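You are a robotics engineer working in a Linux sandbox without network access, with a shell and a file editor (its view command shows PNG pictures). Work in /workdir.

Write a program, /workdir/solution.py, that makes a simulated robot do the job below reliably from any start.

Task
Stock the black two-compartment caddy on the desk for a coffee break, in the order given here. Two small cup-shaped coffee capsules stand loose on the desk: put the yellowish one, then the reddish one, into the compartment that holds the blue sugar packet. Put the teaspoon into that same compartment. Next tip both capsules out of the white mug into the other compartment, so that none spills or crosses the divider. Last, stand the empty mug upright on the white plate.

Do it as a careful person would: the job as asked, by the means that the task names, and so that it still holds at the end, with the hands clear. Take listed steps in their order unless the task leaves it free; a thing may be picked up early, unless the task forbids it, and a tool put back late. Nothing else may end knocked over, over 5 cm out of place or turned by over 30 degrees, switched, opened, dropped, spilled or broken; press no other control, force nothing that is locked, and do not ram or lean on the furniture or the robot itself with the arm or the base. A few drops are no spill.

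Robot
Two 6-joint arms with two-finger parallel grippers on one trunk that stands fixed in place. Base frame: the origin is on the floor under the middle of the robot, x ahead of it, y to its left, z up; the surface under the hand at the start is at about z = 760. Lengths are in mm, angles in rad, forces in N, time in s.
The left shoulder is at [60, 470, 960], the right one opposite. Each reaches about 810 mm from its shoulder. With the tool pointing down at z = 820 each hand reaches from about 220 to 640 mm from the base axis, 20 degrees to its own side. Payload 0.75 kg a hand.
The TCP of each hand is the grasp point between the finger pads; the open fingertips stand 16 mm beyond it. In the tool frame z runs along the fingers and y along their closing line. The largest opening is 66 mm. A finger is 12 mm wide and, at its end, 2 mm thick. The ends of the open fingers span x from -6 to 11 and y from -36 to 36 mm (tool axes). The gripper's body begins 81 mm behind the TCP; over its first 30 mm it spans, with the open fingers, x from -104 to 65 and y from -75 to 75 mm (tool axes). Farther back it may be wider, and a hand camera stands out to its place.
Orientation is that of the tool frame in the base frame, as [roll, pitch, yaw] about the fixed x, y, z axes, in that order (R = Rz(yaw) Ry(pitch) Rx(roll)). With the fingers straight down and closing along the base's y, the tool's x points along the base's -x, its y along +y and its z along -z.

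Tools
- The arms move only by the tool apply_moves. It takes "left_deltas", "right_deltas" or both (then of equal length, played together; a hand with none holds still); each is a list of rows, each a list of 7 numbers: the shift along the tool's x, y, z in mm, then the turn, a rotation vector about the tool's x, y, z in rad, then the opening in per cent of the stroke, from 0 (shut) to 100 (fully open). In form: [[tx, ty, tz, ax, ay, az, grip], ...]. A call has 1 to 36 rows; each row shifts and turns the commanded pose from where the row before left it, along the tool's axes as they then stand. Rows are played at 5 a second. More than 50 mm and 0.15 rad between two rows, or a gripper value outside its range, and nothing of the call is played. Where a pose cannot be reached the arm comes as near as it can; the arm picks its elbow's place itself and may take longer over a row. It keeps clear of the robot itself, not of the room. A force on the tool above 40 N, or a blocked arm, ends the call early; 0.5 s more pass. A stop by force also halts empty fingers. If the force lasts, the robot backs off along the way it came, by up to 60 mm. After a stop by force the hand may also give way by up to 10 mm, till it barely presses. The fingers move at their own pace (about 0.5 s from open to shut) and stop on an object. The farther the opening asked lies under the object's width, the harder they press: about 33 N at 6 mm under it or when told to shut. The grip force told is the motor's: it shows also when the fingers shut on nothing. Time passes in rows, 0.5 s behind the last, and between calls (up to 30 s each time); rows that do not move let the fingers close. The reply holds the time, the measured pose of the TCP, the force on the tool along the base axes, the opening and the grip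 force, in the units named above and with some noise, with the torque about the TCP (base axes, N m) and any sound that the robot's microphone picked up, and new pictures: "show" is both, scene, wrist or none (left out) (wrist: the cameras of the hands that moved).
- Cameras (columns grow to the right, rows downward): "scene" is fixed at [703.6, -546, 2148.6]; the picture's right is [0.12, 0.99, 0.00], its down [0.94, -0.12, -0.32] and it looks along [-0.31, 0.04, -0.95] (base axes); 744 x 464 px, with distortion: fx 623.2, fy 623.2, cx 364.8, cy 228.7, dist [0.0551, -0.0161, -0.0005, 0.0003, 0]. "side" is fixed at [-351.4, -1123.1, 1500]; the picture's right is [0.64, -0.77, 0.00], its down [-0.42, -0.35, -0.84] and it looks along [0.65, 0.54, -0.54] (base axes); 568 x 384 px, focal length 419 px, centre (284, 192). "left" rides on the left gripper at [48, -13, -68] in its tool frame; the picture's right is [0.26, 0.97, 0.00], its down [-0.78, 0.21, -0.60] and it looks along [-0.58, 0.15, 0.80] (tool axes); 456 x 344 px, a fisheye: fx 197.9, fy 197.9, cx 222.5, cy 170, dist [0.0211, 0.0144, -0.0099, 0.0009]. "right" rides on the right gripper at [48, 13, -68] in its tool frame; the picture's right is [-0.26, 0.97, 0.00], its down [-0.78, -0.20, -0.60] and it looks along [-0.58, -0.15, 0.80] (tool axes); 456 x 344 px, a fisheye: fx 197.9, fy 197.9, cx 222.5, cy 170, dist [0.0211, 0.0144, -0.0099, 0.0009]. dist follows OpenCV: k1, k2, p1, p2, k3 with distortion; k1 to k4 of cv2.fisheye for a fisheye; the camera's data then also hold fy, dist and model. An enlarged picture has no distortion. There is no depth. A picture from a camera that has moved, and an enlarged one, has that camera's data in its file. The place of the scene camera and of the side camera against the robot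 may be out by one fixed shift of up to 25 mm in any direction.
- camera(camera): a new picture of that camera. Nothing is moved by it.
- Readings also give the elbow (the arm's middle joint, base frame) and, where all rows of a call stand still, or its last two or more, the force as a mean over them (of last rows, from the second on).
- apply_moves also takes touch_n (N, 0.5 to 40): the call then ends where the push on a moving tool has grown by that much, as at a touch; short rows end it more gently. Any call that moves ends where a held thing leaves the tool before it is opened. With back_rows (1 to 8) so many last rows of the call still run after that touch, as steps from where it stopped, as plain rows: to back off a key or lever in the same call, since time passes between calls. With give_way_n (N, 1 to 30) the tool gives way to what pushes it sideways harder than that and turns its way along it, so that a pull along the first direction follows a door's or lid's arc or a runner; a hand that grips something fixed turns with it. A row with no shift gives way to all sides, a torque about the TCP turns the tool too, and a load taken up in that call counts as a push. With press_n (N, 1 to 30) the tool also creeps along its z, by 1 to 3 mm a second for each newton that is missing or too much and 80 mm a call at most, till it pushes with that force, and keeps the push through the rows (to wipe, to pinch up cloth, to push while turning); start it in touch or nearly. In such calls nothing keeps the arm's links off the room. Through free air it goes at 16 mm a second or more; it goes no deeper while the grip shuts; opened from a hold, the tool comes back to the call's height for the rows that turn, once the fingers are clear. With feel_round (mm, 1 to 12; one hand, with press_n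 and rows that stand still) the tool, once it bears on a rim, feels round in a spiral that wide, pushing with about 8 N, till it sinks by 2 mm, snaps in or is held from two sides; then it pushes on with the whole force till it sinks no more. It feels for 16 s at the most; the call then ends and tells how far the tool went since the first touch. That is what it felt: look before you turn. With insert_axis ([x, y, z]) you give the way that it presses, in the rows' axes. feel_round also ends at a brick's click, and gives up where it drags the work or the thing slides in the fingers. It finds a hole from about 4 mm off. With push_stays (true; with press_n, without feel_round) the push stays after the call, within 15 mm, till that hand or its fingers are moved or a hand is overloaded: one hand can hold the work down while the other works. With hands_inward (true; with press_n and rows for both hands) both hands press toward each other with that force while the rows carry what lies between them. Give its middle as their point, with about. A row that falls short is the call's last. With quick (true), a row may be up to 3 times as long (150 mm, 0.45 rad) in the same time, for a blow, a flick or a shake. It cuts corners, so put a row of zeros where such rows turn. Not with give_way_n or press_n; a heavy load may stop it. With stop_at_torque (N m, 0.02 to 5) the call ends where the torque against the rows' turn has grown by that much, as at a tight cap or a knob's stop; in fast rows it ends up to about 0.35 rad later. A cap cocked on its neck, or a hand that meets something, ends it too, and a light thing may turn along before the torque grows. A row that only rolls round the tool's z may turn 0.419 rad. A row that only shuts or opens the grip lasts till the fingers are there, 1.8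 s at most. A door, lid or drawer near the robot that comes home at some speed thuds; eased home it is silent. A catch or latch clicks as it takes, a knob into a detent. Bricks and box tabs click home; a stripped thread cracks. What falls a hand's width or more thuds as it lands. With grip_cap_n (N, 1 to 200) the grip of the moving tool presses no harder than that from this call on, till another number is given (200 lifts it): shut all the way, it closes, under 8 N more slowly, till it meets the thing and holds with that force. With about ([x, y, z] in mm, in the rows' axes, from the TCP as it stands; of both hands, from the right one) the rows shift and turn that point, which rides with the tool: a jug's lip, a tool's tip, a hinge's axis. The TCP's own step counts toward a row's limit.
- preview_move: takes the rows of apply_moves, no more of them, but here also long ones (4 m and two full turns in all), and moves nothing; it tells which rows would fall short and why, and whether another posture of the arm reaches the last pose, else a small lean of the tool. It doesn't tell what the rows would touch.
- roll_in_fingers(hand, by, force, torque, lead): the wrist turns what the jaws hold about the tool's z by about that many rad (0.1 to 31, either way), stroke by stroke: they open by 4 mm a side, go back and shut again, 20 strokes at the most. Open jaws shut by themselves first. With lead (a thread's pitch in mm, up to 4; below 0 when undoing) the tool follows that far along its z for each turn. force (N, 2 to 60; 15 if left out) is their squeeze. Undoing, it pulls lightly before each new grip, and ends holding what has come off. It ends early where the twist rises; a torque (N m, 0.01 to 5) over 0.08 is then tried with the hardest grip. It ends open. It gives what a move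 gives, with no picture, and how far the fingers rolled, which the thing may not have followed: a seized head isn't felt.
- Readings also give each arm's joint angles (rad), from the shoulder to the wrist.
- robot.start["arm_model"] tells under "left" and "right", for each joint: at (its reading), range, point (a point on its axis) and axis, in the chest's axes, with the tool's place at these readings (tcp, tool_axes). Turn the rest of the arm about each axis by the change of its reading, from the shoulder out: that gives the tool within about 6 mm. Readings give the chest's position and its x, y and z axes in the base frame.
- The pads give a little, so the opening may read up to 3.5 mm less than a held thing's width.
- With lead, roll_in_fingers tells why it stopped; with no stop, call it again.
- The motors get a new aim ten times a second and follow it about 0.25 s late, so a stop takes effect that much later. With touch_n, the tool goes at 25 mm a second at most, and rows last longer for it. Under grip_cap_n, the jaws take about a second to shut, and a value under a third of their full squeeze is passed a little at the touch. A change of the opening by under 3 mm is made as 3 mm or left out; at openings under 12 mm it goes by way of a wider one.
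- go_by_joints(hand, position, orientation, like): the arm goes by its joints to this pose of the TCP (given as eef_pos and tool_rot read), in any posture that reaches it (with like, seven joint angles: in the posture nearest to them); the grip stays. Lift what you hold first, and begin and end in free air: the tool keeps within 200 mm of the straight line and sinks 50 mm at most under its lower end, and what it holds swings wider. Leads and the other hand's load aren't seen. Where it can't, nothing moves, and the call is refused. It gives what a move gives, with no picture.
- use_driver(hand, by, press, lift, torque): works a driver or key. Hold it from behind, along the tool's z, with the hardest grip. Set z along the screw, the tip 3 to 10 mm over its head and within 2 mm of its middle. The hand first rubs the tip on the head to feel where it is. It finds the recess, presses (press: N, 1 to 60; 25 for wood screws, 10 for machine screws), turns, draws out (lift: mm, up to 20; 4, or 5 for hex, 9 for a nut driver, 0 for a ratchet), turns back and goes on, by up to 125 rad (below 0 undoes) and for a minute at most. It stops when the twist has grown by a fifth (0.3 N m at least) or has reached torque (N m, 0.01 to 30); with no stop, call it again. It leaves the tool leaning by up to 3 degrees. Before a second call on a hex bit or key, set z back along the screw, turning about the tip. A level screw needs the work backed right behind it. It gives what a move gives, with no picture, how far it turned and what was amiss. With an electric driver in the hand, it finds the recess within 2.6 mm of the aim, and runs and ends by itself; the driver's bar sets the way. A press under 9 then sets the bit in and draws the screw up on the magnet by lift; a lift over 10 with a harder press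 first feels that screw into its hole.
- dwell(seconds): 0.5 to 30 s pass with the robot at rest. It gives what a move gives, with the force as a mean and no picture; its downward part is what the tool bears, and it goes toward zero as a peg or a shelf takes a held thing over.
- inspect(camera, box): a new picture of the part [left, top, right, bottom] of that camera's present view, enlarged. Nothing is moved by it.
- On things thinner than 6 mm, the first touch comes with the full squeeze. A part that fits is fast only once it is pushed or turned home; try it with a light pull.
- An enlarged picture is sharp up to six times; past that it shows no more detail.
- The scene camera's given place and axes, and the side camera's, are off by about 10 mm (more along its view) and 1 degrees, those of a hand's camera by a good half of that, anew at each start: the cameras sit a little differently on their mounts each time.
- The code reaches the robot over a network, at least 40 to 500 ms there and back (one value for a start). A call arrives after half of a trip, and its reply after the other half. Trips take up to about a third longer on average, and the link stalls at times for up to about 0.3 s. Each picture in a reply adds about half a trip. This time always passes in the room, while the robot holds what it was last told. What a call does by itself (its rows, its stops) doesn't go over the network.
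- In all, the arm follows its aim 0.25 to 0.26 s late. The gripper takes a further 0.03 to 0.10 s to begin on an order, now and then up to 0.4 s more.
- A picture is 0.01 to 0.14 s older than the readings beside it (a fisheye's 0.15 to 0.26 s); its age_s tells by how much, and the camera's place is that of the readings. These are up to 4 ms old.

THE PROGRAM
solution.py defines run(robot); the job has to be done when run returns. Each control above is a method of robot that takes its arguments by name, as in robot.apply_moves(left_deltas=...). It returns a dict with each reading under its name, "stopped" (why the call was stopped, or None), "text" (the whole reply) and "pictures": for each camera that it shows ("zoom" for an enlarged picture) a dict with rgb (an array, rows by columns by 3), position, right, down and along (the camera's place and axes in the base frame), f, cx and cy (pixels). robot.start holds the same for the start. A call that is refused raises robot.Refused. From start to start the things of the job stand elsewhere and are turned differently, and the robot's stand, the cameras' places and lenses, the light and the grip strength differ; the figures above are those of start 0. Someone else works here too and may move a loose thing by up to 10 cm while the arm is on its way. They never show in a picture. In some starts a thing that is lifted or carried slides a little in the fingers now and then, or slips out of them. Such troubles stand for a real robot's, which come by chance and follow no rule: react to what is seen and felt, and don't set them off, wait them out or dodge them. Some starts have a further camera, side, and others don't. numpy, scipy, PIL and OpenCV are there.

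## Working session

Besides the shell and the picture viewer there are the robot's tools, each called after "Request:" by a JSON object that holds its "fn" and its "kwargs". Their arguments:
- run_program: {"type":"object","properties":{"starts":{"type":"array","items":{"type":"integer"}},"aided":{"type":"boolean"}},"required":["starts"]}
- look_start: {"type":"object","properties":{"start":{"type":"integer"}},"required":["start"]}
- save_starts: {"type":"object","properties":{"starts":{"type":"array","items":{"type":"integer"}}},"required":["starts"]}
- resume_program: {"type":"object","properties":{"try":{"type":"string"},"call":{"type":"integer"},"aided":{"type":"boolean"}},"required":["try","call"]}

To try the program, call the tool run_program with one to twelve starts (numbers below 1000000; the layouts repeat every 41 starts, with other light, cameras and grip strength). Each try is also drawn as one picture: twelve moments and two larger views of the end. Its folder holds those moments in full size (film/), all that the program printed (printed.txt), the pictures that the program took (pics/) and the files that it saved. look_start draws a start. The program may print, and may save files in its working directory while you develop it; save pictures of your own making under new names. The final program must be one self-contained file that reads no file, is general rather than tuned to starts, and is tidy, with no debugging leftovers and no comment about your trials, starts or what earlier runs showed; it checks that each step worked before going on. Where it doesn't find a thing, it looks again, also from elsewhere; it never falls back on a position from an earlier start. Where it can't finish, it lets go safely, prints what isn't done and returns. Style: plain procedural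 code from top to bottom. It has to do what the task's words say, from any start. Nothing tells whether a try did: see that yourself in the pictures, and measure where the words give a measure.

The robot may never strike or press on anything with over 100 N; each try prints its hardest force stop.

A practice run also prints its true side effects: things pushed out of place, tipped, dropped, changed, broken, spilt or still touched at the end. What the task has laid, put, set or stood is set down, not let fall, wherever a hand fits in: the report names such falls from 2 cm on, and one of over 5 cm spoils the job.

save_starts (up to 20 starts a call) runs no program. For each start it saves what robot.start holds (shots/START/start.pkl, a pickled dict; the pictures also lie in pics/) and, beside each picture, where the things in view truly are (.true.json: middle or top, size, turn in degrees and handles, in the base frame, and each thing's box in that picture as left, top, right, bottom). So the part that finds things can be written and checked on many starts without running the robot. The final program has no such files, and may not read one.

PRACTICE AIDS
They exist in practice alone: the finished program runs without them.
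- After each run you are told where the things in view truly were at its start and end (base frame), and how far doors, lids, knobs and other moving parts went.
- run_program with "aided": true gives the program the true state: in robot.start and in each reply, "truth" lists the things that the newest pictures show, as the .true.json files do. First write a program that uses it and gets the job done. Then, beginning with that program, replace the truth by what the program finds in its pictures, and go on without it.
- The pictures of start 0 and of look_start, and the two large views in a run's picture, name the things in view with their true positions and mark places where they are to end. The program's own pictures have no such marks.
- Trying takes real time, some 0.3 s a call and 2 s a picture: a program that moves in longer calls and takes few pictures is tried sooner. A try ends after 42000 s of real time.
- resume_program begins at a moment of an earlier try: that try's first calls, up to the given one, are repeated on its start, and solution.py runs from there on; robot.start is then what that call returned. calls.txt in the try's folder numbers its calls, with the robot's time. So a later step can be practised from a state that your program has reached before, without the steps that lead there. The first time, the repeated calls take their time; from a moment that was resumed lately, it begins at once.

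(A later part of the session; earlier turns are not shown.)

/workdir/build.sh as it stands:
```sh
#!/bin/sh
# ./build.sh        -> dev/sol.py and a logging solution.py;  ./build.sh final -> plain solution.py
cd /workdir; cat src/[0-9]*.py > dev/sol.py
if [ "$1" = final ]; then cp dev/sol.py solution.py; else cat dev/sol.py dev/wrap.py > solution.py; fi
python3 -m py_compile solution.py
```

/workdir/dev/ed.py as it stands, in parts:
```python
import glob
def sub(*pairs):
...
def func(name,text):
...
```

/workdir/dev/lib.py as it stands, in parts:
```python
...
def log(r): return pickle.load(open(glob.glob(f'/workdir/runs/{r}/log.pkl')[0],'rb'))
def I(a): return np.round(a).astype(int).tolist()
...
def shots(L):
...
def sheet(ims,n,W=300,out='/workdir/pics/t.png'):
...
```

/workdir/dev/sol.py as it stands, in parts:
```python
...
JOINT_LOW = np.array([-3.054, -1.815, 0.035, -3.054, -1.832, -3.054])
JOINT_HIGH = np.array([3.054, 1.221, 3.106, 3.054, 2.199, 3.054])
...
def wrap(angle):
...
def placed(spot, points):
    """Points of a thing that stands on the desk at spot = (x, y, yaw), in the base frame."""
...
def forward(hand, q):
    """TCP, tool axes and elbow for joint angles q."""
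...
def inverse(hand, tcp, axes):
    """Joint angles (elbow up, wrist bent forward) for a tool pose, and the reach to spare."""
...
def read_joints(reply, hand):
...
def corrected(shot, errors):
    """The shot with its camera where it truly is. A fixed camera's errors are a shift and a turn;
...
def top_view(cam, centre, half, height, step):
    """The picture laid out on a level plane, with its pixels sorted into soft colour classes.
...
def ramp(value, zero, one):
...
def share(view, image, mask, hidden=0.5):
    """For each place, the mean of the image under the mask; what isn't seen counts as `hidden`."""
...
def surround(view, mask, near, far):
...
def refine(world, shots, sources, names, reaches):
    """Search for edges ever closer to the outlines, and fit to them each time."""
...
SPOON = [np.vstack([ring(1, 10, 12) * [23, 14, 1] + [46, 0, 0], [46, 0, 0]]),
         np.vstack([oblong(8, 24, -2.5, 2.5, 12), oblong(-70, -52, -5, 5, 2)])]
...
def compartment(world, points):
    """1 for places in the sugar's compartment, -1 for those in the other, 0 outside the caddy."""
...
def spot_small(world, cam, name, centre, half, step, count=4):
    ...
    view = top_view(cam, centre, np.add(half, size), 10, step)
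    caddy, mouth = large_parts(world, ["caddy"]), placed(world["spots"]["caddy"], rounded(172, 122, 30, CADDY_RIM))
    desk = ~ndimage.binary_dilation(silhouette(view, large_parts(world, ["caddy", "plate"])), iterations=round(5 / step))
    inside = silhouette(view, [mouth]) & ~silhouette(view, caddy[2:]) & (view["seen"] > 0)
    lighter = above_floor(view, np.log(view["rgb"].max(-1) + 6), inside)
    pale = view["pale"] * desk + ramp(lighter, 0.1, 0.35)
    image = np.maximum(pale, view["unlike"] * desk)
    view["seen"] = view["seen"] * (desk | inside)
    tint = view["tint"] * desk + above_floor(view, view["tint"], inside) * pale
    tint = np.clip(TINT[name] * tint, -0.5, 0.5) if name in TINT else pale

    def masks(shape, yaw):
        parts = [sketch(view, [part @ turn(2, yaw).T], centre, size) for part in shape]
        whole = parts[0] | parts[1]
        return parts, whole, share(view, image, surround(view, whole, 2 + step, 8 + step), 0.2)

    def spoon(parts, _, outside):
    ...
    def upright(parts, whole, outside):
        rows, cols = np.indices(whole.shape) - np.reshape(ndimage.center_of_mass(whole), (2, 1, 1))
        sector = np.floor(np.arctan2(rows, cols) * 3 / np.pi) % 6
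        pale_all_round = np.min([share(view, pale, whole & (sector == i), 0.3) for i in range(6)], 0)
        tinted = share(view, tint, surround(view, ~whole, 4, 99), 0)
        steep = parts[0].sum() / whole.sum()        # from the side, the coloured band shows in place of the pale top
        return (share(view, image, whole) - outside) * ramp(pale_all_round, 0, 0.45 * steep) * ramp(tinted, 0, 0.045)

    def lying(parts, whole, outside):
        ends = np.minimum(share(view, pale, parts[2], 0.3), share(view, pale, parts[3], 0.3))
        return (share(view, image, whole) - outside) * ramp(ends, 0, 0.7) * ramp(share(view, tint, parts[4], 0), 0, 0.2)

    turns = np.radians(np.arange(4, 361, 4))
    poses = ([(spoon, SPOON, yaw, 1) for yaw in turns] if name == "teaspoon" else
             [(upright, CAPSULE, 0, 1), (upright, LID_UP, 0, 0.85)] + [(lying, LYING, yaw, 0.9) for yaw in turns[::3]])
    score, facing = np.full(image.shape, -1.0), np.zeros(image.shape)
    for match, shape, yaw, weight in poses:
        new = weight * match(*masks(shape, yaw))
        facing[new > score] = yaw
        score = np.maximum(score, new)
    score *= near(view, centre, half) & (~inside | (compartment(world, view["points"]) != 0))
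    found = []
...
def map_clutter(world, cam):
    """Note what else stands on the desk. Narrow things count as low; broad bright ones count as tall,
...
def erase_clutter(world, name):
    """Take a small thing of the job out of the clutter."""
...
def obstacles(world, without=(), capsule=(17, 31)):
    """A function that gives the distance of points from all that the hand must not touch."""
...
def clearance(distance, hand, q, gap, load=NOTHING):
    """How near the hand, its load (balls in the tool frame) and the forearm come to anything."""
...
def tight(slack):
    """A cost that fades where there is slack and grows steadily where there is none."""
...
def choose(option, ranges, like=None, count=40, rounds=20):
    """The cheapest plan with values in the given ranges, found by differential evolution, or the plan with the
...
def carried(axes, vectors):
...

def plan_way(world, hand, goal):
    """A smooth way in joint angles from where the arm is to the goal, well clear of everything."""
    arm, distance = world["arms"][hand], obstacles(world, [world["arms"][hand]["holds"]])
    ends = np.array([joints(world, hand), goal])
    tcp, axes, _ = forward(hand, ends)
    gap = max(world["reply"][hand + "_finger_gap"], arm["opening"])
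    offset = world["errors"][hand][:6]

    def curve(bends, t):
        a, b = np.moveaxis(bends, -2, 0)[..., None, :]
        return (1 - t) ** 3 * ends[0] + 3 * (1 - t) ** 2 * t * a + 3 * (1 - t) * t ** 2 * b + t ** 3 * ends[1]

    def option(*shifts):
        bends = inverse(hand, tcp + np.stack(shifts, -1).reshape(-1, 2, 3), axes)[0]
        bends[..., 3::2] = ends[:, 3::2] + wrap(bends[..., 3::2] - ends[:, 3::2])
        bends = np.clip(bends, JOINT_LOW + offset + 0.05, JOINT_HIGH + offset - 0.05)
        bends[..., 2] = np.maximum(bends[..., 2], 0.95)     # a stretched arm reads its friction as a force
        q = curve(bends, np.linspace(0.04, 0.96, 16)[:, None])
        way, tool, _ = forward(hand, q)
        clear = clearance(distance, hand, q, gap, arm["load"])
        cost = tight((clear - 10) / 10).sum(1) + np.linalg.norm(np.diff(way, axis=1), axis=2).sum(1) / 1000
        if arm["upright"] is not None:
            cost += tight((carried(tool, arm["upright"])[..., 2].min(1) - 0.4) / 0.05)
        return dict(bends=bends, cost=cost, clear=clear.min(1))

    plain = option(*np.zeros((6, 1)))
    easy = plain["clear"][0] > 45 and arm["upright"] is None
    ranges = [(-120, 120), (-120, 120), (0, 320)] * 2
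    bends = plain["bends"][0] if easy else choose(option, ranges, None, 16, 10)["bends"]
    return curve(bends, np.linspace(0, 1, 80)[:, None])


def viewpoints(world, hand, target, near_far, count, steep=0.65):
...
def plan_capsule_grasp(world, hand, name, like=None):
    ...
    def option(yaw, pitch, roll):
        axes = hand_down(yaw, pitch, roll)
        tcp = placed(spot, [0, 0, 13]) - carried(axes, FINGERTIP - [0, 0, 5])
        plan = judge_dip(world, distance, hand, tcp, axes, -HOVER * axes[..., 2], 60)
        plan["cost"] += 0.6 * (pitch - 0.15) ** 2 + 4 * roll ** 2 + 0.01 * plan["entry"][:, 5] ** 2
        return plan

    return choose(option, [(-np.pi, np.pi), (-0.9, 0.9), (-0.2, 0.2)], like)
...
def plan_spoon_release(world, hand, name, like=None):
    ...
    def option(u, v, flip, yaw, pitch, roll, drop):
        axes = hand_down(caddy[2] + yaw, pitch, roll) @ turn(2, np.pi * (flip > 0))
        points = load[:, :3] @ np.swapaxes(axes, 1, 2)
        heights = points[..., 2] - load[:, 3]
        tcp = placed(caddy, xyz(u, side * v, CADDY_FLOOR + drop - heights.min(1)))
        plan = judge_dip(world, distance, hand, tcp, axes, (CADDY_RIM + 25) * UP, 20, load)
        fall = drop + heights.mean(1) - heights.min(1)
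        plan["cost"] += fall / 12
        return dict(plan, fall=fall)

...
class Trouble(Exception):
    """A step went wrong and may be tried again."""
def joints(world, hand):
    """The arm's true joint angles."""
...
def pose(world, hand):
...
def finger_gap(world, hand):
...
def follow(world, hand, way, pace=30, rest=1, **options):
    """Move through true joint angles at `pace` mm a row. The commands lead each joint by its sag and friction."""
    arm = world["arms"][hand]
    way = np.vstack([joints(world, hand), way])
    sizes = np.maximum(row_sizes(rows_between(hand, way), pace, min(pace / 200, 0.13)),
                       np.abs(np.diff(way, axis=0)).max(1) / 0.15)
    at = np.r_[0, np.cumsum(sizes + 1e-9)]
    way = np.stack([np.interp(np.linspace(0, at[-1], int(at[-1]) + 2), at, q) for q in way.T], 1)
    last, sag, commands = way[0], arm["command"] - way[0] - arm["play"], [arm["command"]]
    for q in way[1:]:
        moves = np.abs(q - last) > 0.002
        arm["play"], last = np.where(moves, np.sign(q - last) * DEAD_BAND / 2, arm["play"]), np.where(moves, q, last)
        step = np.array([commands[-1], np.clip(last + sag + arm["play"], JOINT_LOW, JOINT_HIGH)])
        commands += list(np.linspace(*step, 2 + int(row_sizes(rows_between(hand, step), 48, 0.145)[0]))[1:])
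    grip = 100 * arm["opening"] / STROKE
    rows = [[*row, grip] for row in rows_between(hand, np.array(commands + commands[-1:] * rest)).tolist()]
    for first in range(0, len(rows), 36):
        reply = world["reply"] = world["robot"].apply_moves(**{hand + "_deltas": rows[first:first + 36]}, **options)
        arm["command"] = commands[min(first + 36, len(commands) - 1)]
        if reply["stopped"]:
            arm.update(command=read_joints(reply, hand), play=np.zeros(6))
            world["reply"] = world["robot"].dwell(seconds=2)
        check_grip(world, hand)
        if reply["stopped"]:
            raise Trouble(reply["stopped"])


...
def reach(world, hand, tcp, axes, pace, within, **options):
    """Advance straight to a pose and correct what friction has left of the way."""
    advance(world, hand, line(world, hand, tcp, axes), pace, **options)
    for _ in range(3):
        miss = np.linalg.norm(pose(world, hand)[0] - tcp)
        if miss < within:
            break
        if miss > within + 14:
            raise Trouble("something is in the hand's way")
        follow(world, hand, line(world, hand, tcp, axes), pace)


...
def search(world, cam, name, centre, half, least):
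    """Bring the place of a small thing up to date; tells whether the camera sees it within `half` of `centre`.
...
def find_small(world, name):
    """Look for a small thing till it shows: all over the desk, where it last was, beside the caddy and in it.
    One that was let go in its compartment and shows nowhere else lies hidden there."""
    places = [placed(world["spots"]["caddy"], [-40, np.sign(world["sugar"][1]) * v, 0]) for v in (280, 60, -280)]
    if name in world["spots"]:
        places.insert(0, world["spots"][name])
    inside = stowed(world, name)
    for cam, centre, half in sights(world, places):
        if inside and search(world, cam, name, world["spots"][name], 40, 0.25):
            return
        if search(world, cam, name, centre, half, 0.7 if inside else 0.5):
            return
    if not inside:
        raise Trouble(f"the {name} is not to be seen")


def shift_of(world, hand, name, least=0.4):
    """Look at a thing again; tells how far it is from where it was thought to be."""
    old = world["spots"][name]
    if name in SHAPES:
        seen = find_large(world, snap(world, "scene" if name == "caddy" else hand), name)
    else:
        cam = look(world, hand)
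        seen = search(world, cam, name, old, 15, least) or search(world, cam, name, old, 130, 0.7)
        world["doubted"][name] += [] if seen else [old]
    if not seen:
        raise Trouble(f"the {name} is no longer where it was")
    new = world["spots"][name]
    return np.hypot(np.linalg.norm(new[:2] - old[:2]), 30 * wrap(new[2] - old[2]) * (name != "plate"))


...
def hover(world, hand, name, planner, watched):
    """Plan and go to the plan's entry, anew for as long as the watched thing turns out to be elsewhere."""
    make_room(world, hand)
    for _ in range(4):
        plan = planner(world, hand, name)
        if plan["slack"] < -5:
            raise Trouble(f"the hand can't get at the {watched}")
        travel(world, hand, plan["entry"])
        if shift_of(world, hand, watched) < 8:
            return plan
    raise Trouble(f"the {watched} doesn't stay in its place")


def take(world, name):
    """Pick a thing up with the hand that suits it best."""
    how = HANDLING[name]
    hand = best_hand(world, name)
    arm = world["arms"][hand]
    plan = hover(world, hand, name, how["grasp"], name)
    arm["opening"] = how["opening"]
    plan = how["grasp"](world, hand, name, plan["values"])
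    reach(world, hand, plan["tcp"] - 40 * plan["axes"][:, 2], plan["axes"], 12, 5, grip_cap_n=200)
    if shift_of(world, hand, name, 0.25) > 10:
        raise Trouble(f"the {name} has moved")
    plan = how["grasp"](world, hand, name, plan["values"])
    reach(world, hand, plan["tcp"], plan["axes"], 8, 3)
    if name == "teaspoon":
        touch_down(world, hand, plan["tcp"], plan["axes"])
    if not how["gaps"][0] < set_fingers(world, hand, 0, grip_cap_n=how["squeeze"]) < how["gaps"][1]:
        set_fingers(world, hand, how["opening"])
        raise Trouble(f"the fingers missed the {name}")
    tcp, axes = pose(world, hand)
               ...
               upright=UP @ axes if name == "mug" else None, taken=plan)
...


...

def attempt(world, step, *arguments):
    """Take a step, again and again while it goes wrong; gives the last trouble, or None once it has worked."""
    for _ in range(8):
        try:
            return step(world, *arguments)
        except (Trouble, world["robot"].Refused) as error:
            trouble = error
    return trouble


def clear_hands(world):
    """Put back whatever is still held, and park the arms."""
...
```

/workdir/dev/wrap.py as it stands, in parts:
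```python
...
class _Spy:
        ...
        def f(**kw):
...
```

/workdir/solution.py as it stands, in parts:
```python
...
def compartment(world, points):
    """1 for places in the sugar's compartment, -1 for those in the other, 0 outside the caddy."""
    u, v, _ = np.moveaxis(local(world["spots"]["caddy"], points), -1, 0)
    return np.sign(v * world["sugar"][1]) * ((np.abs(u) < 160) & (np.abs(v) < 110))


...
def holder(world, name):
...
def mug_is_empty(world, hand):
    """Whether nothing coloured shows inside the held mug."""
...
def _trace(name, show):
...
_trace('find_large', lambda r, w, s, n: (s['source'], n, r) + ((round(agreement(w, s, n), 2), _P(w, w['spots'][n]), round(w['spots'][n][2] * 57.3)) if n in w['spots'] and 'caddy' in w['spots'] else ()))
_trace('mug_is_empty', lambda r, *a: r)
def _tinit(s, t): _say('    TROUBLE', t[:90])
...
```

View /workdir/pics/t.png

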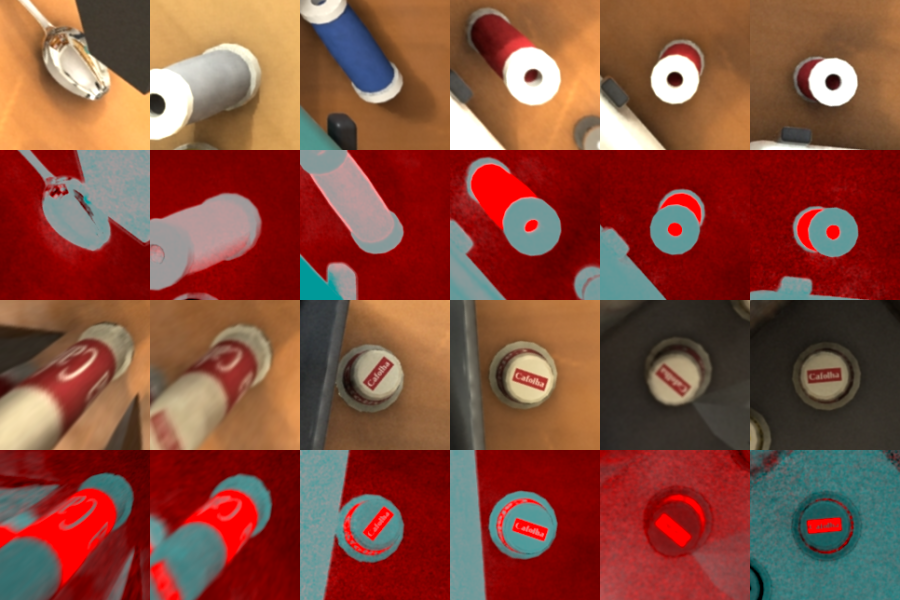

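```bash
cd /workdir/dev && cat > e.py <<'E'
from ed import *
sub(('''    tint = view["tint"] * desk + above_floor''','''    tint = view["tint"] * ramp(np.abs(view["tint"]), 0.1, 0.25) * (1 - view["blue"]) * desk
    tint += above_floor'''),
('''        return (share(view, image, whole) - outside) * ramp(pale_all_round, 0, 0.45 * steep) * ramp(tinted, 0, 0.045)''',
'''        filled = share(view, image, whole & ~surround(view, ~whole, 5 + step, 99))
        return (filled - outside) * ramp(pale_all_round, 0, 0.45 * steep) * ramp(tinted, 0, 0.045)'''))
E
python3 e.py; cd ..; ./build.sh; cd dev;export OMP_NUM_THREADS=1;  python3 t_zooms.py; cat t_small.py | head -30
```

```text
false red r 8 err0 med0.05 lying 1 0.41@14_45:98 0.36@13_45:70 0.36@14_45:73
false red s 14 err0 med0.11 lying 4 0.71@13_45:75 0.71@14_45:79 0.42@13_50:59
false yel r 57 err0 med0.22 lying 11 1.00@15_58:23 0.50L100@15_87:167 0.49L196@15_87:316
false yel s 4 err0 med0.42 lying 0 0.44@15_87:41 0.42@15_87:40 0.42@15_87:42
false-in yel r 1 err0 med0.11 lying 0 0.11@15_87:290
spool red r 3 err0 med0.39 lying 1 0.50@14_45:104 0.39L4@14_45:101 0.32@14_45:129
spool red s 8 err0 med0.65 lying 3 0.72@13_45:46 0.72@14_45:48 0.71@15_65:40
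true0 red r 35 err19 med0.97 lying 0 0.64@13_45:52 0.64@13_45:52 0.75@13_45:50
true0 red s 14 err12 med0.97 lying 0 0.81@15_65:45 0.89@14_61:39 0.95@14_44:54
true0 yel r 40 err18 med0.97 lying 2 0.06@15_87:346 0.14L172@15_87:241 0.19L172@15_87:293
true0 yel s 16 err13 med0.99 lying 0 0.93@15_58:29 0.94@14_61:18 0.94@15_65:18
true0-in red r 11 err18 med0.80 lying 1 0.68@14_55:67 0.72@14_44:72 0.73L136@14_45:65
true0-in red s 1 err4 med0.71 lying 0 0.71@14_45:68
true0-in yel r 12 err18 med0.80 lying 2 0.68L100@14_45:44 0.73L112@13_45:42 0.76@14_55:36
true2 yel r 15 err12 med0.88 lying 15 0.86L220@15_87:95 0.87L220@15_87:175 0.87L220@15_87:330
true2 yel s 1 err4 med0.88 lying 1 0.88L220@15_87:43
from common import *
import sol as S,time
from multiprocessing import Pool
W=pickle.load(open('/tmp/worlds.pkl','rb'))
def one(s):
    d=load(s);w=W[s];L=layout(s);cam=S.corrected(S.shot_of(d['pictures']['scene'],'scene',d),w['errors'])
    c=w['spots']['caddy'];m=lambda p:S.placed(c,S.local(L['caddy'],np.r_[p[:2],760]))[:2]
    o=[];w['sugar']=S.spot_sugar(w,cam)
    for n in S.SMALL:
        f=S.spot_small(w,cam,n,c,[450,700],2.5)
        T=[m(p) for p in (L['caps'] if n!='teaspoon' else [L['spoon']])]
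        ok=[min(np.linalg.norm(k[1][:2]-p) for p in T)<15 for k in f]
        o+=[max([k[0] for k,g in zip(f,ok) if g],default=0),max([k[0] for k,g in zip(f,ok) if not g],default=0)]
    su=S.spot_sugar(w,cam)
    return [s]+o+([0,0] if su is None else list(su[:2]))
R=np.array(Pool(2).map(one,range(60)))
print(R.min(0),np.median(R,0),R.max(0),sep='\n');print(R[(R[:,1:7:2]<R[:,2:7:2]+.05).any(1)])
```

```bash
cd /workdir/dev && cat > g3.py <<'E'
from lib import *
from multiprocessing import Pool
def one(r):
    L=log(r);o=[];t0=None
    for n,(s,w) in shots(L).items():
        c=L['calls'][n-1]
        if s['source']!='scene' or c['k']!='camera' or 'sugar' not in w or n>140: continue
        T=[t['top'][:2] for t in c['reply']['truth'] if t['name']=='caddy']
        if len(T)<2: continue
        T=np.mean(T,0)
        if t0 is None: t0=T-w['spots']['caddy'][:2]
        old=w['spots']['caddy'];S.refine(w,[s],[],['caddy'],(8,4,2));new=w['spots']['caddy']
        o.append([np.hypot(*(old[:2]+t0-T)),np.hypot(*(new[:2]+t0-T)),abs(new[2]-old[2])*57])
    return r,np.max(o,0),np.mean(o,0)
for o in Pool(2).imap(one,[f.split('/')[2] for f in sorted(glob.glob('../runs/01[45]*/log.txt'))]): print(*o)
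E
OMP_NUM_THREADS=1 python3 g3.py
```

```text
014_start44 [1.41 3.66 1.05] [0.35 1.33 0.51]
014_start45 [0.   0.34 0.27] [0.   0.23 0.1 ]
014_start55 [1.58 0.73 0.58] [0.2  0.62 0.34]
014_start57 [0.71 0.54 0.39] [0.09 0.4  0.22]
014_start58 [0.   0.34 0.19] [0.   0.15 0.08]
014_start61 [0.5  0.66 0.28] [0.22 0.46 0.18]
014_start72 [ 0.   12.61  1.24] [0.   3.53 0.88]
014_start73 [0.   2.72 1.41] [0.   0.8  0.37]
015_start58 [0.   0.57 0.21] [0.   0.19 0.06]
015_start65 [53.26 35.44  3.69] [5.41 3.9  0.44]
015_start87 [0.   0.45 0.2 ] [0.   0.38 0.17]
```

```bash
cd /workdir/dev && cat >> lib.py <<'E'
def world_at(L,n,sh=None):
    "the world as it was when call n was made"
    sh=sh or shots(L);w=dict(L['calls'][n-1]['state'],tipped=False)
    w['reply']=([L['start']]+[c['reply'] for c in L['calls'][:n-1] if 'right_eef_pos' in c['reply']])[-1]
    k=[c['n'] for c in L['calls'][:n] if c['st'][0]=='survey'][-1]
    S.map_clutter(w,S.corrected(sh[k][0],w['errors']))
    for m in S.SMALL:
        if m in w['spots']: S.erase_clutter(w,m)
    return w
E
cat > g4.py <<'E'
from lib import *
L=log('015_start65');w=world_at(L,41);h='right'
p=S.plan_capsule_grasp(w,h,'red capsule',np.array([.45,.5,0]));D=S.obstacles(w)
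print(p['slack'],np.degrees(p['entry']),np.degrees(S.joints(w,h)))
q=S.read_joints(L['calls'][40]['reply'],h)+w['errors'][h][:6];print('stop',np.degrees(q),S.clearance(D,h,q,66))
for i in range(8):
    way=S.plan_way(w,h,p['entry']);c=S.clearance(D,h,way,66);print(I(c[::5]),c.min().round(),np.degrees(np.abs(way-q).max(1).min()).round())
E
OMP_NUM_THREADS=1 python3 g4.py
```

```text
-4.0 [25.6  39.38 77.57 -0.09 91.7  -0.17] [-91.46 -19.14  93.82   0.2  103.8   -0.7 ]
stop [ 3.65 16.79 85.51 -2.21 99.28  6.92] 41.06808853149414
[216, 227, 229, 230, 230, 224, 185, 142, 96, 63, 35, 53, 16, 8, 12, 8] -4.0 3.0
[216, 209, 203, 200, 199, 176, 145, 114, 89, 68, 59, 34, 16, 8, 12, 8] -4.0 5.0
[216, 204, 194, 188, 185, 160, 127, 99, 83, 61, 69, 30, 20, 16, 16, 11] -4.0 6.0
[216, 217, 219, 221, 224, 203, 180, 159, 142, 121, 77, 17, 8, 12, 9, 8] -4.0 10.0
[216, 210, 206, 202, 200, 185, 142, 106, 74, 54, 38, 51, 24, 16, 16, 9] -4.0 6.0
[216, 207, 199, 195, 194, 191, 141, 102, 66, 43, 39, 37, 14, 12, 16, 12] -4.0 5.0
[216, 204, 193, 185, 179, 175, 175, 177, 171, 111, 53, 29, 14, 24, 4, 4] -4.0 12.0
[216, 210, 204, 201, 201, 196, 148, 109, 72, 54, 32, 45, 14, 8, 12, 9] -4.0 4.0
```

```bash
cd /workdir/dev && cat > e.py <<'E'
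from ed import *
func('plan_way','''
def plan_way(world, hand, goal):
    """A smooth way in joint angles from where the arm is to the goal, well clear of everything."""
    arm, distance = world["arms"][hand], obstacles(world, [world["arms"][hand]["holds"]])
    ends = np.array([joints(world, hand), goal])
    tcp, axes, _ = forward(hand, ends)
    gap = max(finger_gap(world, hand), arm["opening"])
    offset = world["errors"][hand][:6]

    def option(*shifts, samples=26):
        bends = inverse(hand, tcp + np.stack(shifts, -1).reshape(-1, 2, 3), axes)[0]
        bends[..., 3::2] = ends[:, 3::2] + wrap(bends[..., 3::2] - ends[:, 3::2])
        bends = np.clip(bends, JOINT_LOW + offset + 0.05, JOINT_HIGH + offset - 0.05)
        bends[..., 2] = np.maximum(bends[..., 2], 0.95)     # a stretched arm reads its friction as a force
        t, (a, b) = np.linspace(0, 1, samples)[:, None], np.swapaxes(bends, 0, 1)[:, :, None]
        q = (1 - t) ** 3 * ends[0] + 3 * (1 - t) ** 2 * t * a + 3 * (1 - t) * t ** 2 * b + t ** 3 * ends[1]
        way, tool, _ = forward(hand, q)
        steps, clear = np.linalg.norm(np.diff(way, axis=1), axis=2), clearance(distance, hand, q, gap, arm["load"])
        between = (clear[:, 1:] + clear[:, :-1] - steps) / 2
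        cost = tight((between - 10) / 10).sum(1) + steps.sum(1) / 1000
        if arm["upright"] is not None:
            cost += tight((carried(tool, arm["upright"])[..., 2].min(1) - 0.4) / 0.05)
        return dict(way=q, cost=cost, clear=between.min(1), needed=np.minimum(clear[:, [0, -1]].min(1) - 6, 8))

    plan = choose(option, None, np.zeros(6))
    if plan["clear"] < 35 or arm["upright"] is not None:
        plans = (choose(option, [(-120, 120), (-120, 120), (0, 360)] * 2, None, 16, rounds) for rounds in (10, 20, 30))
        plan = next((plan for plan in plans if plan["clear"] > plan["needed"]), None)
    if plan is None:
        raise Trouble("the hand has no clear way")
    return option(*plan["values"][:, None], samples=80)["way"][0]
''')
sub(('''    for _ in range(4):
        plan = planner(world, hand, name)
        if plan["slack"] < -5:''','''    for _ in range(4):
        plan = planner(world, hand, name)
        if plan["slack"] < -2:'''),
('(spoon, SPOON, yaw, 1)','(spoon, SPOON, yaw, 1.15)'),
('0.7 if inside else 0.5','0.75 if inside else 0.6'),
('def shift_of(world, hand, name, least=0.4)','def shift_of(world, hand, name, least=0.55)'),
('old, 130, 0.7)','old, 130, 0.75)'),
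('shift_of(world, hand, name, 0.25)','shift_of(world, hand, name, 0.35)'),
('''    new = world["spots"][name]
    return np.hypot(np.linalg.norm(new[:2] - old[:2]), 30 * wrap(new[2] - old[2]) * (name != "plate"))''',
'''    new, lever = world["spots"][name], {"caddy": 120, "mug": 35, "teaspoon": 30, "plate": 0}.get(name, 12)
    return np.hypot(np.linalg.norm(new[:2] - old[:2]), lever * wrap(new[2] - old[2]))'''),
('''+ 0.01 * plan["entry"][:, 5] ** 2
''','''+ 0.01 * plan["entry"][:, 5] ** 2
        plan["cost"] += 3 * np.sin(yaw - spot[2]) ** 2 * (spot[2] != 0)     # one that lies is taken across its axis
'''))
E
python3 e.py; cd ..; ./build.sh; cd dev; cat > t_ways.py <<'E'
from lib import *
from multiprocessing import Pool
def one(r):
    L=log(r);sh=shots(L);o=[];t=time.time()
    for c,d in zip(L['calls'],L['calls'][1:]):
        if c['st'][0]!='travel' or d['st']==c['st'] or c['n']>150: continue
        w=world_at(L,c['n'],sh);h=max(S.SHOULDER,key=lambda h:np.abs(S.read_joints(c['reply'],h)-S.read_joints(w['reply'],h)).max())
        a=w['arms'][h]
        try: way=S.plan_way(w,h,S.read_joints(c['reply'],h)+w['errors'][h][:6])
        except S.Trouble: o.append((-99,c['n']));continue
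        cl=S.clearance(S.obstacles(w,[a['holds']]),h,way,max(S.finger_gap(w,h),a['opening']),a['load']);o.append((round(cl.min()),round(min(cl[0],cl[-1])),round(cl[12:-12].min()),c['n']))
    return r,len(o),sorted(o)[:3],round(time.time()-t)
for o in Pool(2).imap(one,[f.split('/')[2] for f in sorted(glob.glob('../runs/01[45]*/log.txt'))]): print(*o)
E
OMP_NUM_THREADS=1 python3 t_ways.py
```

```text
014_start44 31 [(18, 18, 88, 96), (19, 19, 66, 112), (20, 20, 61, 106)] 8
014_start45 32 [(-99, 107), (13, 13, 54, 105), (16, 16, 50, 72)] 11
014_start55 25 [(13, 13, 127, 134), (16, 16, 90, 126), (20, 20, 42, 110)] 8
014_start57 34 [(16, 16, 86, 110), (19, 19, 76, 104), (19, 19, 122, 120)] 8
014_start58 28 [(21, 21, 66, 28), (24, 24, 39, 37), (31, 31, 70, 56)] 10
014_start61 25 [(11, 11, 16, 19), (11, 11, 37, 21), (22, 22, 48, 29)] 9
014_start72 21 [(18, 18, 62, 90), (18, 18, 130, 103), (20, 20, 44, 79)] 7
014_start73 25 [(11, 11, 83, 104), (18, 18, 78, 98), (22, 22, 62, 30)] 7
015_start58 25 [(11, 11, 96, 112), (18, 18, 77, 106), (19, 19, 120, 119)] 7
015_start65 34 [(21, 21, 65, 29), (25, 25, 52, 37), (28, 28, 126, 118)] 9
015_start87 41 [(-99, 19), (-99, 38), (24, 24, 67, 21)] 9
```

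```bash
cd /workdir/dev && cat > g4.py <<'E'
from lib import *
old=S.choose
def ch(*a,**k):
    p=old(*a,**k);print(I(p['values']),round(p['clear']),round(p['needed']),I(S.clearance(D,h,p['way'],66)));return p
for a in sys.argv[1:]:
    r,n=a.split(':');n=int(n);L=log(r);w=world_at(L,n);c=L['calls'][n-1];h='right';D=S.obstacles(w);S.choose=ch
    g=S.read_joints(c['reply'],h)+w['errors'][h][:6];print(a,c['st'],I(np.degrees(S.joints(w,h))),I(np.degrees(g)))
    try: S.plan_way(w,h,g)
    except S.Trouble: pass
E
OMP_NUM_THREADS=1 python3 g4.py 014_start45:107 015_start87:19 015_start87:38 | tr -d ','
```

```text
014_start45:107 ['travel' 'park'] [-6 50 72 -64 20 82] [-112 -20 96 -1 103 1]
[0 0 0 0 0 0] -47 7 [13 8 0 -1 -2 -24 -10 -3 -3 44 100 148 191 200 214 219 223 227 229 230 230 229 225 217 212 210]
[-56 120 259 96 40 90] 4 7 [13 31 52 56 51 54 71 65 85 99 130 171 212 222 225 228 229 230 230 229 229 228 224 218 213 210]
[-74 117 256 120 104 25] 3 7 [13 31 52 66 66 68 85 67 80 96 117 150 185 218 230 230 229 228 225 213 205 199 197 198 202 210]
[-44 120 244 119 120 17] 5 7 [13 31 52 59 61 61 79 68 77 95 115 147 183 216 230 230 229 228 224 211 202 196 194 195 200 210]
015_start87:19 ['travel' 'hover'] [-87 -20 94 0 103 0] [46 51 54 -1 103 1]
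[0 0 0 0 0 0] -88 8 [217 218 220 224 229 230 230 229 227 210 182 147 104 58 24 4 28 -24 -57 -68 -56 -32 -8 8 20 24]
[119 116 115 -96 -100 174] -29 8 [217 222 226 227 228 229 229 224 209 192 175 159 147 137 124 71 27 4 -9 -8 8 12 24 28 28 24]
[92 120 44 -107 -49 240] -21 8 [217 213 210 208 208 210 212 205 193 182 170 161 154 147 133 83 41 19 6 -6 8 20 28 32 30 24]
[119 113 2 -114 -34 260] -21 8 [217 211 207 205 205 206 206 193 180 167 157 149 147 138 117 71 39 19 4 -6 6 20 25 32 32 24]
015_start87:38 ['travel' 'park'] [46 51 56 0 103 2] [-86 -20 95 1 103 -1]
[0 0 0 0 0 0] -87 8 [32 24 13 -4 -28 -48 -66 -57 -24 28 -1 21 51 97 139 174 202 220 229 230 230 225 220 216 214 213]
[-115 -120 254 109 120 71] -4 8 [32 36 34 32 24 16 16 17 36 59 102 138 147 154 160 169 179 191 202 210 209 209 209 210 211 213]
[-105 -120 130 116 100 6] -11 8 [32 36 36 32 25 16 12 4 12 28 69 66 76 84 94 111 130 150 172 192 193 195 198 202 207 213]
[-120 -113 269 116 120 163] -8 8 [32 36 33 32 20 16 8 18 40 64 103 152 172 183 193 205 218 230 230 230 230 229 228 228 225 213]
```

```bash
cd /workdir/dev && cat > e.py <<'E'
from ed import *
sub(('''    def option(*shifts, samples=26):
        bends = inverse(hand, tcp + np.stack(shifts, -1).reshape(-1, 2, 3), axes)[0]
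''','''    def option(swing, *shifts, samples=26):
        bends = inverse(hand, tcp + np.stack(shifts, -1).reshape(-1, 2, 3), axes)[0]
        bends[..., 0] += np.c_[np.maximum(swing, 0), np.minimum(swing, 0)] * (ends[1, 0] - ends[0, 0])
'''),
('''    plan = choose(option, None, np.zeros(6))
    if plan["clear"] < 35 or arm["upright"] is not None:
        plans = (choose(option, [(-120, 120), (-120, 120), (0, 360)] * 2, None, 16, rounds) for rounds in (10, 20, 30))
        plan = next((plan for plan in plans if plan["clear"] > plan["needed"]), None)
    if plan is None:
        raise Trouble("the hand has no clear way")
    return option(*plan["values"][:, None], samples=80)["way"][0]''',
'''    plan = option(*np.zeros((7, 1)), samples=120)
    if plan["clear"] > 35 and arm["upright"] is None:
        return plan["way"][0]
    for rounds in (10, 25, 40):
        values = choose(option, [(-1.2, 1.2)] + [(-120, 120), (-120, 120), (0, 360)] * 2, None, 16, rounds)["values"]
        plan = option(*values[:, None], samples=120)
        if plan["clear"] > plan["needed"]:
            return plan["way"][0]
    raise Trouble("the hand has no clear way")'''))
E
python3 e.py; cd ..; ./build.sh; cd dev; OMP_NUM_THREADS=1 python3 t_ways.py; cat > g5.py <<'E'
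import glob,re,numpy as np
# sequences of reach corrections
for f in sorted(glob.glob('../runs/01[345]*/log.txt')):
    seq=[]
    for l in open(f):
        if not l[0].isdigit(): continue
        if ' reach<' in l and (not seq or 'rows2 ' in l or 'rows3 ' in l): seq.append(l)
        else:
            if len(seq)>2: print(f[8:19],seq[0].split()[:2],*[re.search(r'at(\[.*?\])',s)[1].replace(' ','') for s in seq],seq[-1].split('F')[-1].strip())
            seq=[]
E
python3 g5.py
```

```text
014_start44 31 [(18, 18, 67, 96), (19, 19, 46, 112), (20, 20, 47, 106)] 8
014_start45 32 [(13, 13, 33, 105), (13, 13, 44, 107), (16, 16, 43, 72)] 10
014_start55 25 [(13, 13, 93, 134), (16, 16, 73, 126), (20, 20, 55, 110)] 8
014_start57 34 [(16, 16, 79, 110), (19, 19, 66, 104), (19, 19, 85, 120)] 8
014_start58 28 [(21, 21, 57, 28), (24, 24, 53, 37), (31, 31, 62, 56)] 10
014_start61 25 [(11, 11, 34, 21), (11, 11, 37, 19), (22, 22, 47, 29)] 8
014_start72 21 [(18, 18, 56, 90), (18, 18, 93, 103), (20, 20, 60, 79)] 7
014_start73 25 [(11, 11, 75, 104), (18, 18, 70, 98), (22, 22, 65, 30)] 7
015_start58 25 [(11, 11, 77, 112), (18, 18, 74, 106), (19, 19, 90, 119)] 7
015_start65 34 [(21, 21, 59, 29), (25, 25, 54, 37), (28, 28, 99, 118)] 9
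015_start87 41 [(24, 24, 56, 21), (24, 24, 59, 19), (32, 32, 64, 38)] 7
015_start87 ['31', 'reach<take'] [-79,334,31] [-79,334,28] [-79,333,29] [-78,334,30] [-3, -4, -13]
015_start87 ['143', 'reach<take'] [96,-449,30] [97,-449,29] [96,-448,29] [95,-448,27] [4, -16, 14]
```

```bash
cd /workdir/dev && cat > e.py <<'E'
from ed import *
sub(('''    for _ in range(3):
        miss = np.linalg.norm(pose(world, hand)[0] - tcp)
        if miss < within:
            break
        if miss > within + 14:''','''    pushed = 0
    for _ in range(3):
        miss = np.linalg.norm(pose(world, hand)[0] - tcp)
        if miss < within:
            break
        pushed += miss
        if pushed > within + 15:'''),
('''        fall = drop + heights.mean(1) - heights.min(1)
        plan["cost"] += fall / 12
        return dict(plan, fall=fall)''','''        plan["cost"] += (drop + heights.mean(1) - heights.min(1)) / 12
        return plan'''))
func('attempt','''
def attempt(world, step, *arguments):
    """Take a step, anew while it goes wrong; gives None once it has worked, or the trouble that keeps coming back."""
    troubles = []
    while not troubles or troubles.count(troubles[-1]) < 5:
        try:
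            return step(world, *arguments)
        except (Trouble, world["robot"].Refused) as error:
            troubles.append(str(error) if isinstance(error, Trouble) else "the robot refused a move")
    return troubles[-1]
''')
sub(('''raise Trouble(reply["stopped"])''','''raise Trouble("the arm was stopped")'''))
E
python3 e.py; cd ..; ./build.sh; cd dev; cat > g6.py <<'E'
from lib import *
import re
ims=[];seen=set();O=[]
for f in sorted(glob.glob('../runs/%s*/log.txt'%sys.argv[1])):
    r=f.split('/')[2];L=log(r);sh=shots(L)
    for l in open(f):
        if l[:1].isdigit(): n=int(l.split()[0])
        m=re.search(r'spot_small tea (\w) 1.0 (\[.+\])',l)
        if not m: continue
        sc,u,v=eval(m[2])[0];s,w=sh[n];at=S.placed(w['spots']['caddy'],[u,v,0])
        T=any(t['name']=='teaspoon' and np.hypot(*(t['centre'][:2]-at[:2]))<25 for t in L['calls'][n-1]['reply']['truth'])
        k=(r,m[1],u//30,v//30)
        if k in seen: continue
        seen.add(k);O.append((('in' if S.compartment(w,at) else 'out')+'FT'[T],sc,r[1:3]+r[9:],n,m[1],u,v,S.top_view(S.corrected(s,w['errors']),at,90,10,1)['rgb']*1.3))
for k,rev,c in (('outF',1,6),('outT',0,6),('inT',0,4),('inF',1,2)):
    for o in sorted([o for o in O if o[0]==k],key=lambda o:o[1],reverse=rev)[:c]: print(*o[:-1],end=' | ');ims.append(o[-1])
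sheet(ims,6,170)
E
python3 g6.py '01[345]'
```

```text
outF 0.59 1458 59 s -213 564 | outF 0.59 1558 72 s -214 563 | outF 0.5 1458 151 s -213 617 | outF 0.43 1458 152 s -595 226 | outF 0.39 1472 61 s 90 279 | outF 0.36 1457 68 s -209 557 | outT 0.35 1565 69 r -85 270 | outT 0.6 1461 64 r -26 438 | outT 0.71 1472 59 s -63 435 | outT 0.73 1565 73 s -62 258 | outT 0.75 1444 77 l -64 279 | outT 0.75 1458 154 r -23 424 | inT 0.3 1444 94 l -66 52 | inT 0.33 1461 86 r -78 52 | inT 0.35 1558 93 r -90 54 | inT 0.39 1461 83 r -83 85 | inF 0.53 1457 67 s 26 0 | inF 0.48 1455 71 s 51 -3 | 
```

View /workdir/pics/t.png

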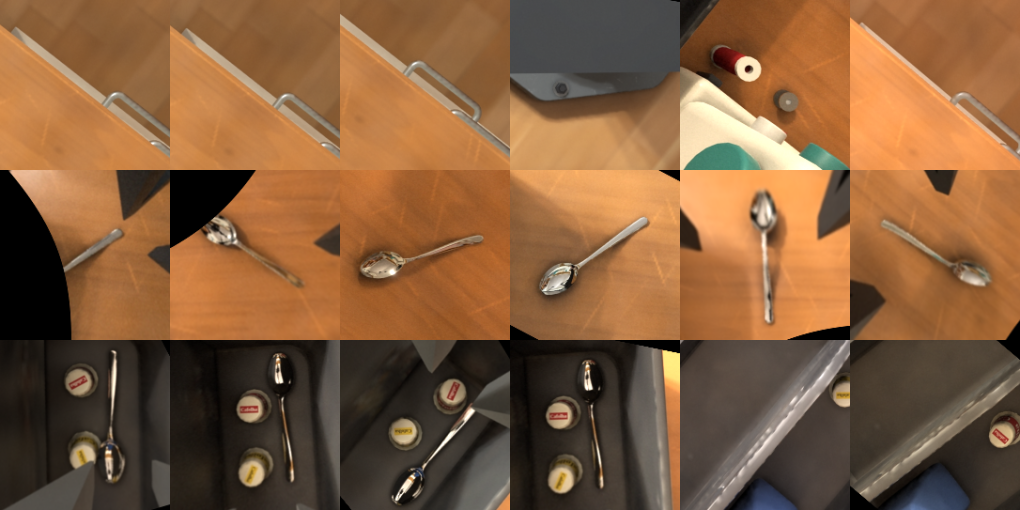

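```bash
cd /workdir/dev && cat > e.py <<'E'
from ed import *
sub(('((np.abs(u) < 160) & (np.abs(v) < 110))','((np.abs(u) < 160) & (np.abs(np.abs(v) - 60) < 51))'),
('0 outside the caddy."""','0 elsewhere."""'),
("_trace('mug_is_empty', lambda r, *a: r)","_trace('mug_is_empty', lambda r, *a: r)"))
E
python3 e.py; cd ..; cat > dev/inj_full.py <<'E'

_take = take
def take(world, name):
    _take(world, name)
    if name == 'mug': mug_is_empty(world, holder(world, name))
E
./build.sh; cat dev/inj_full.py >> solution.py
```

```text
(no output)
```

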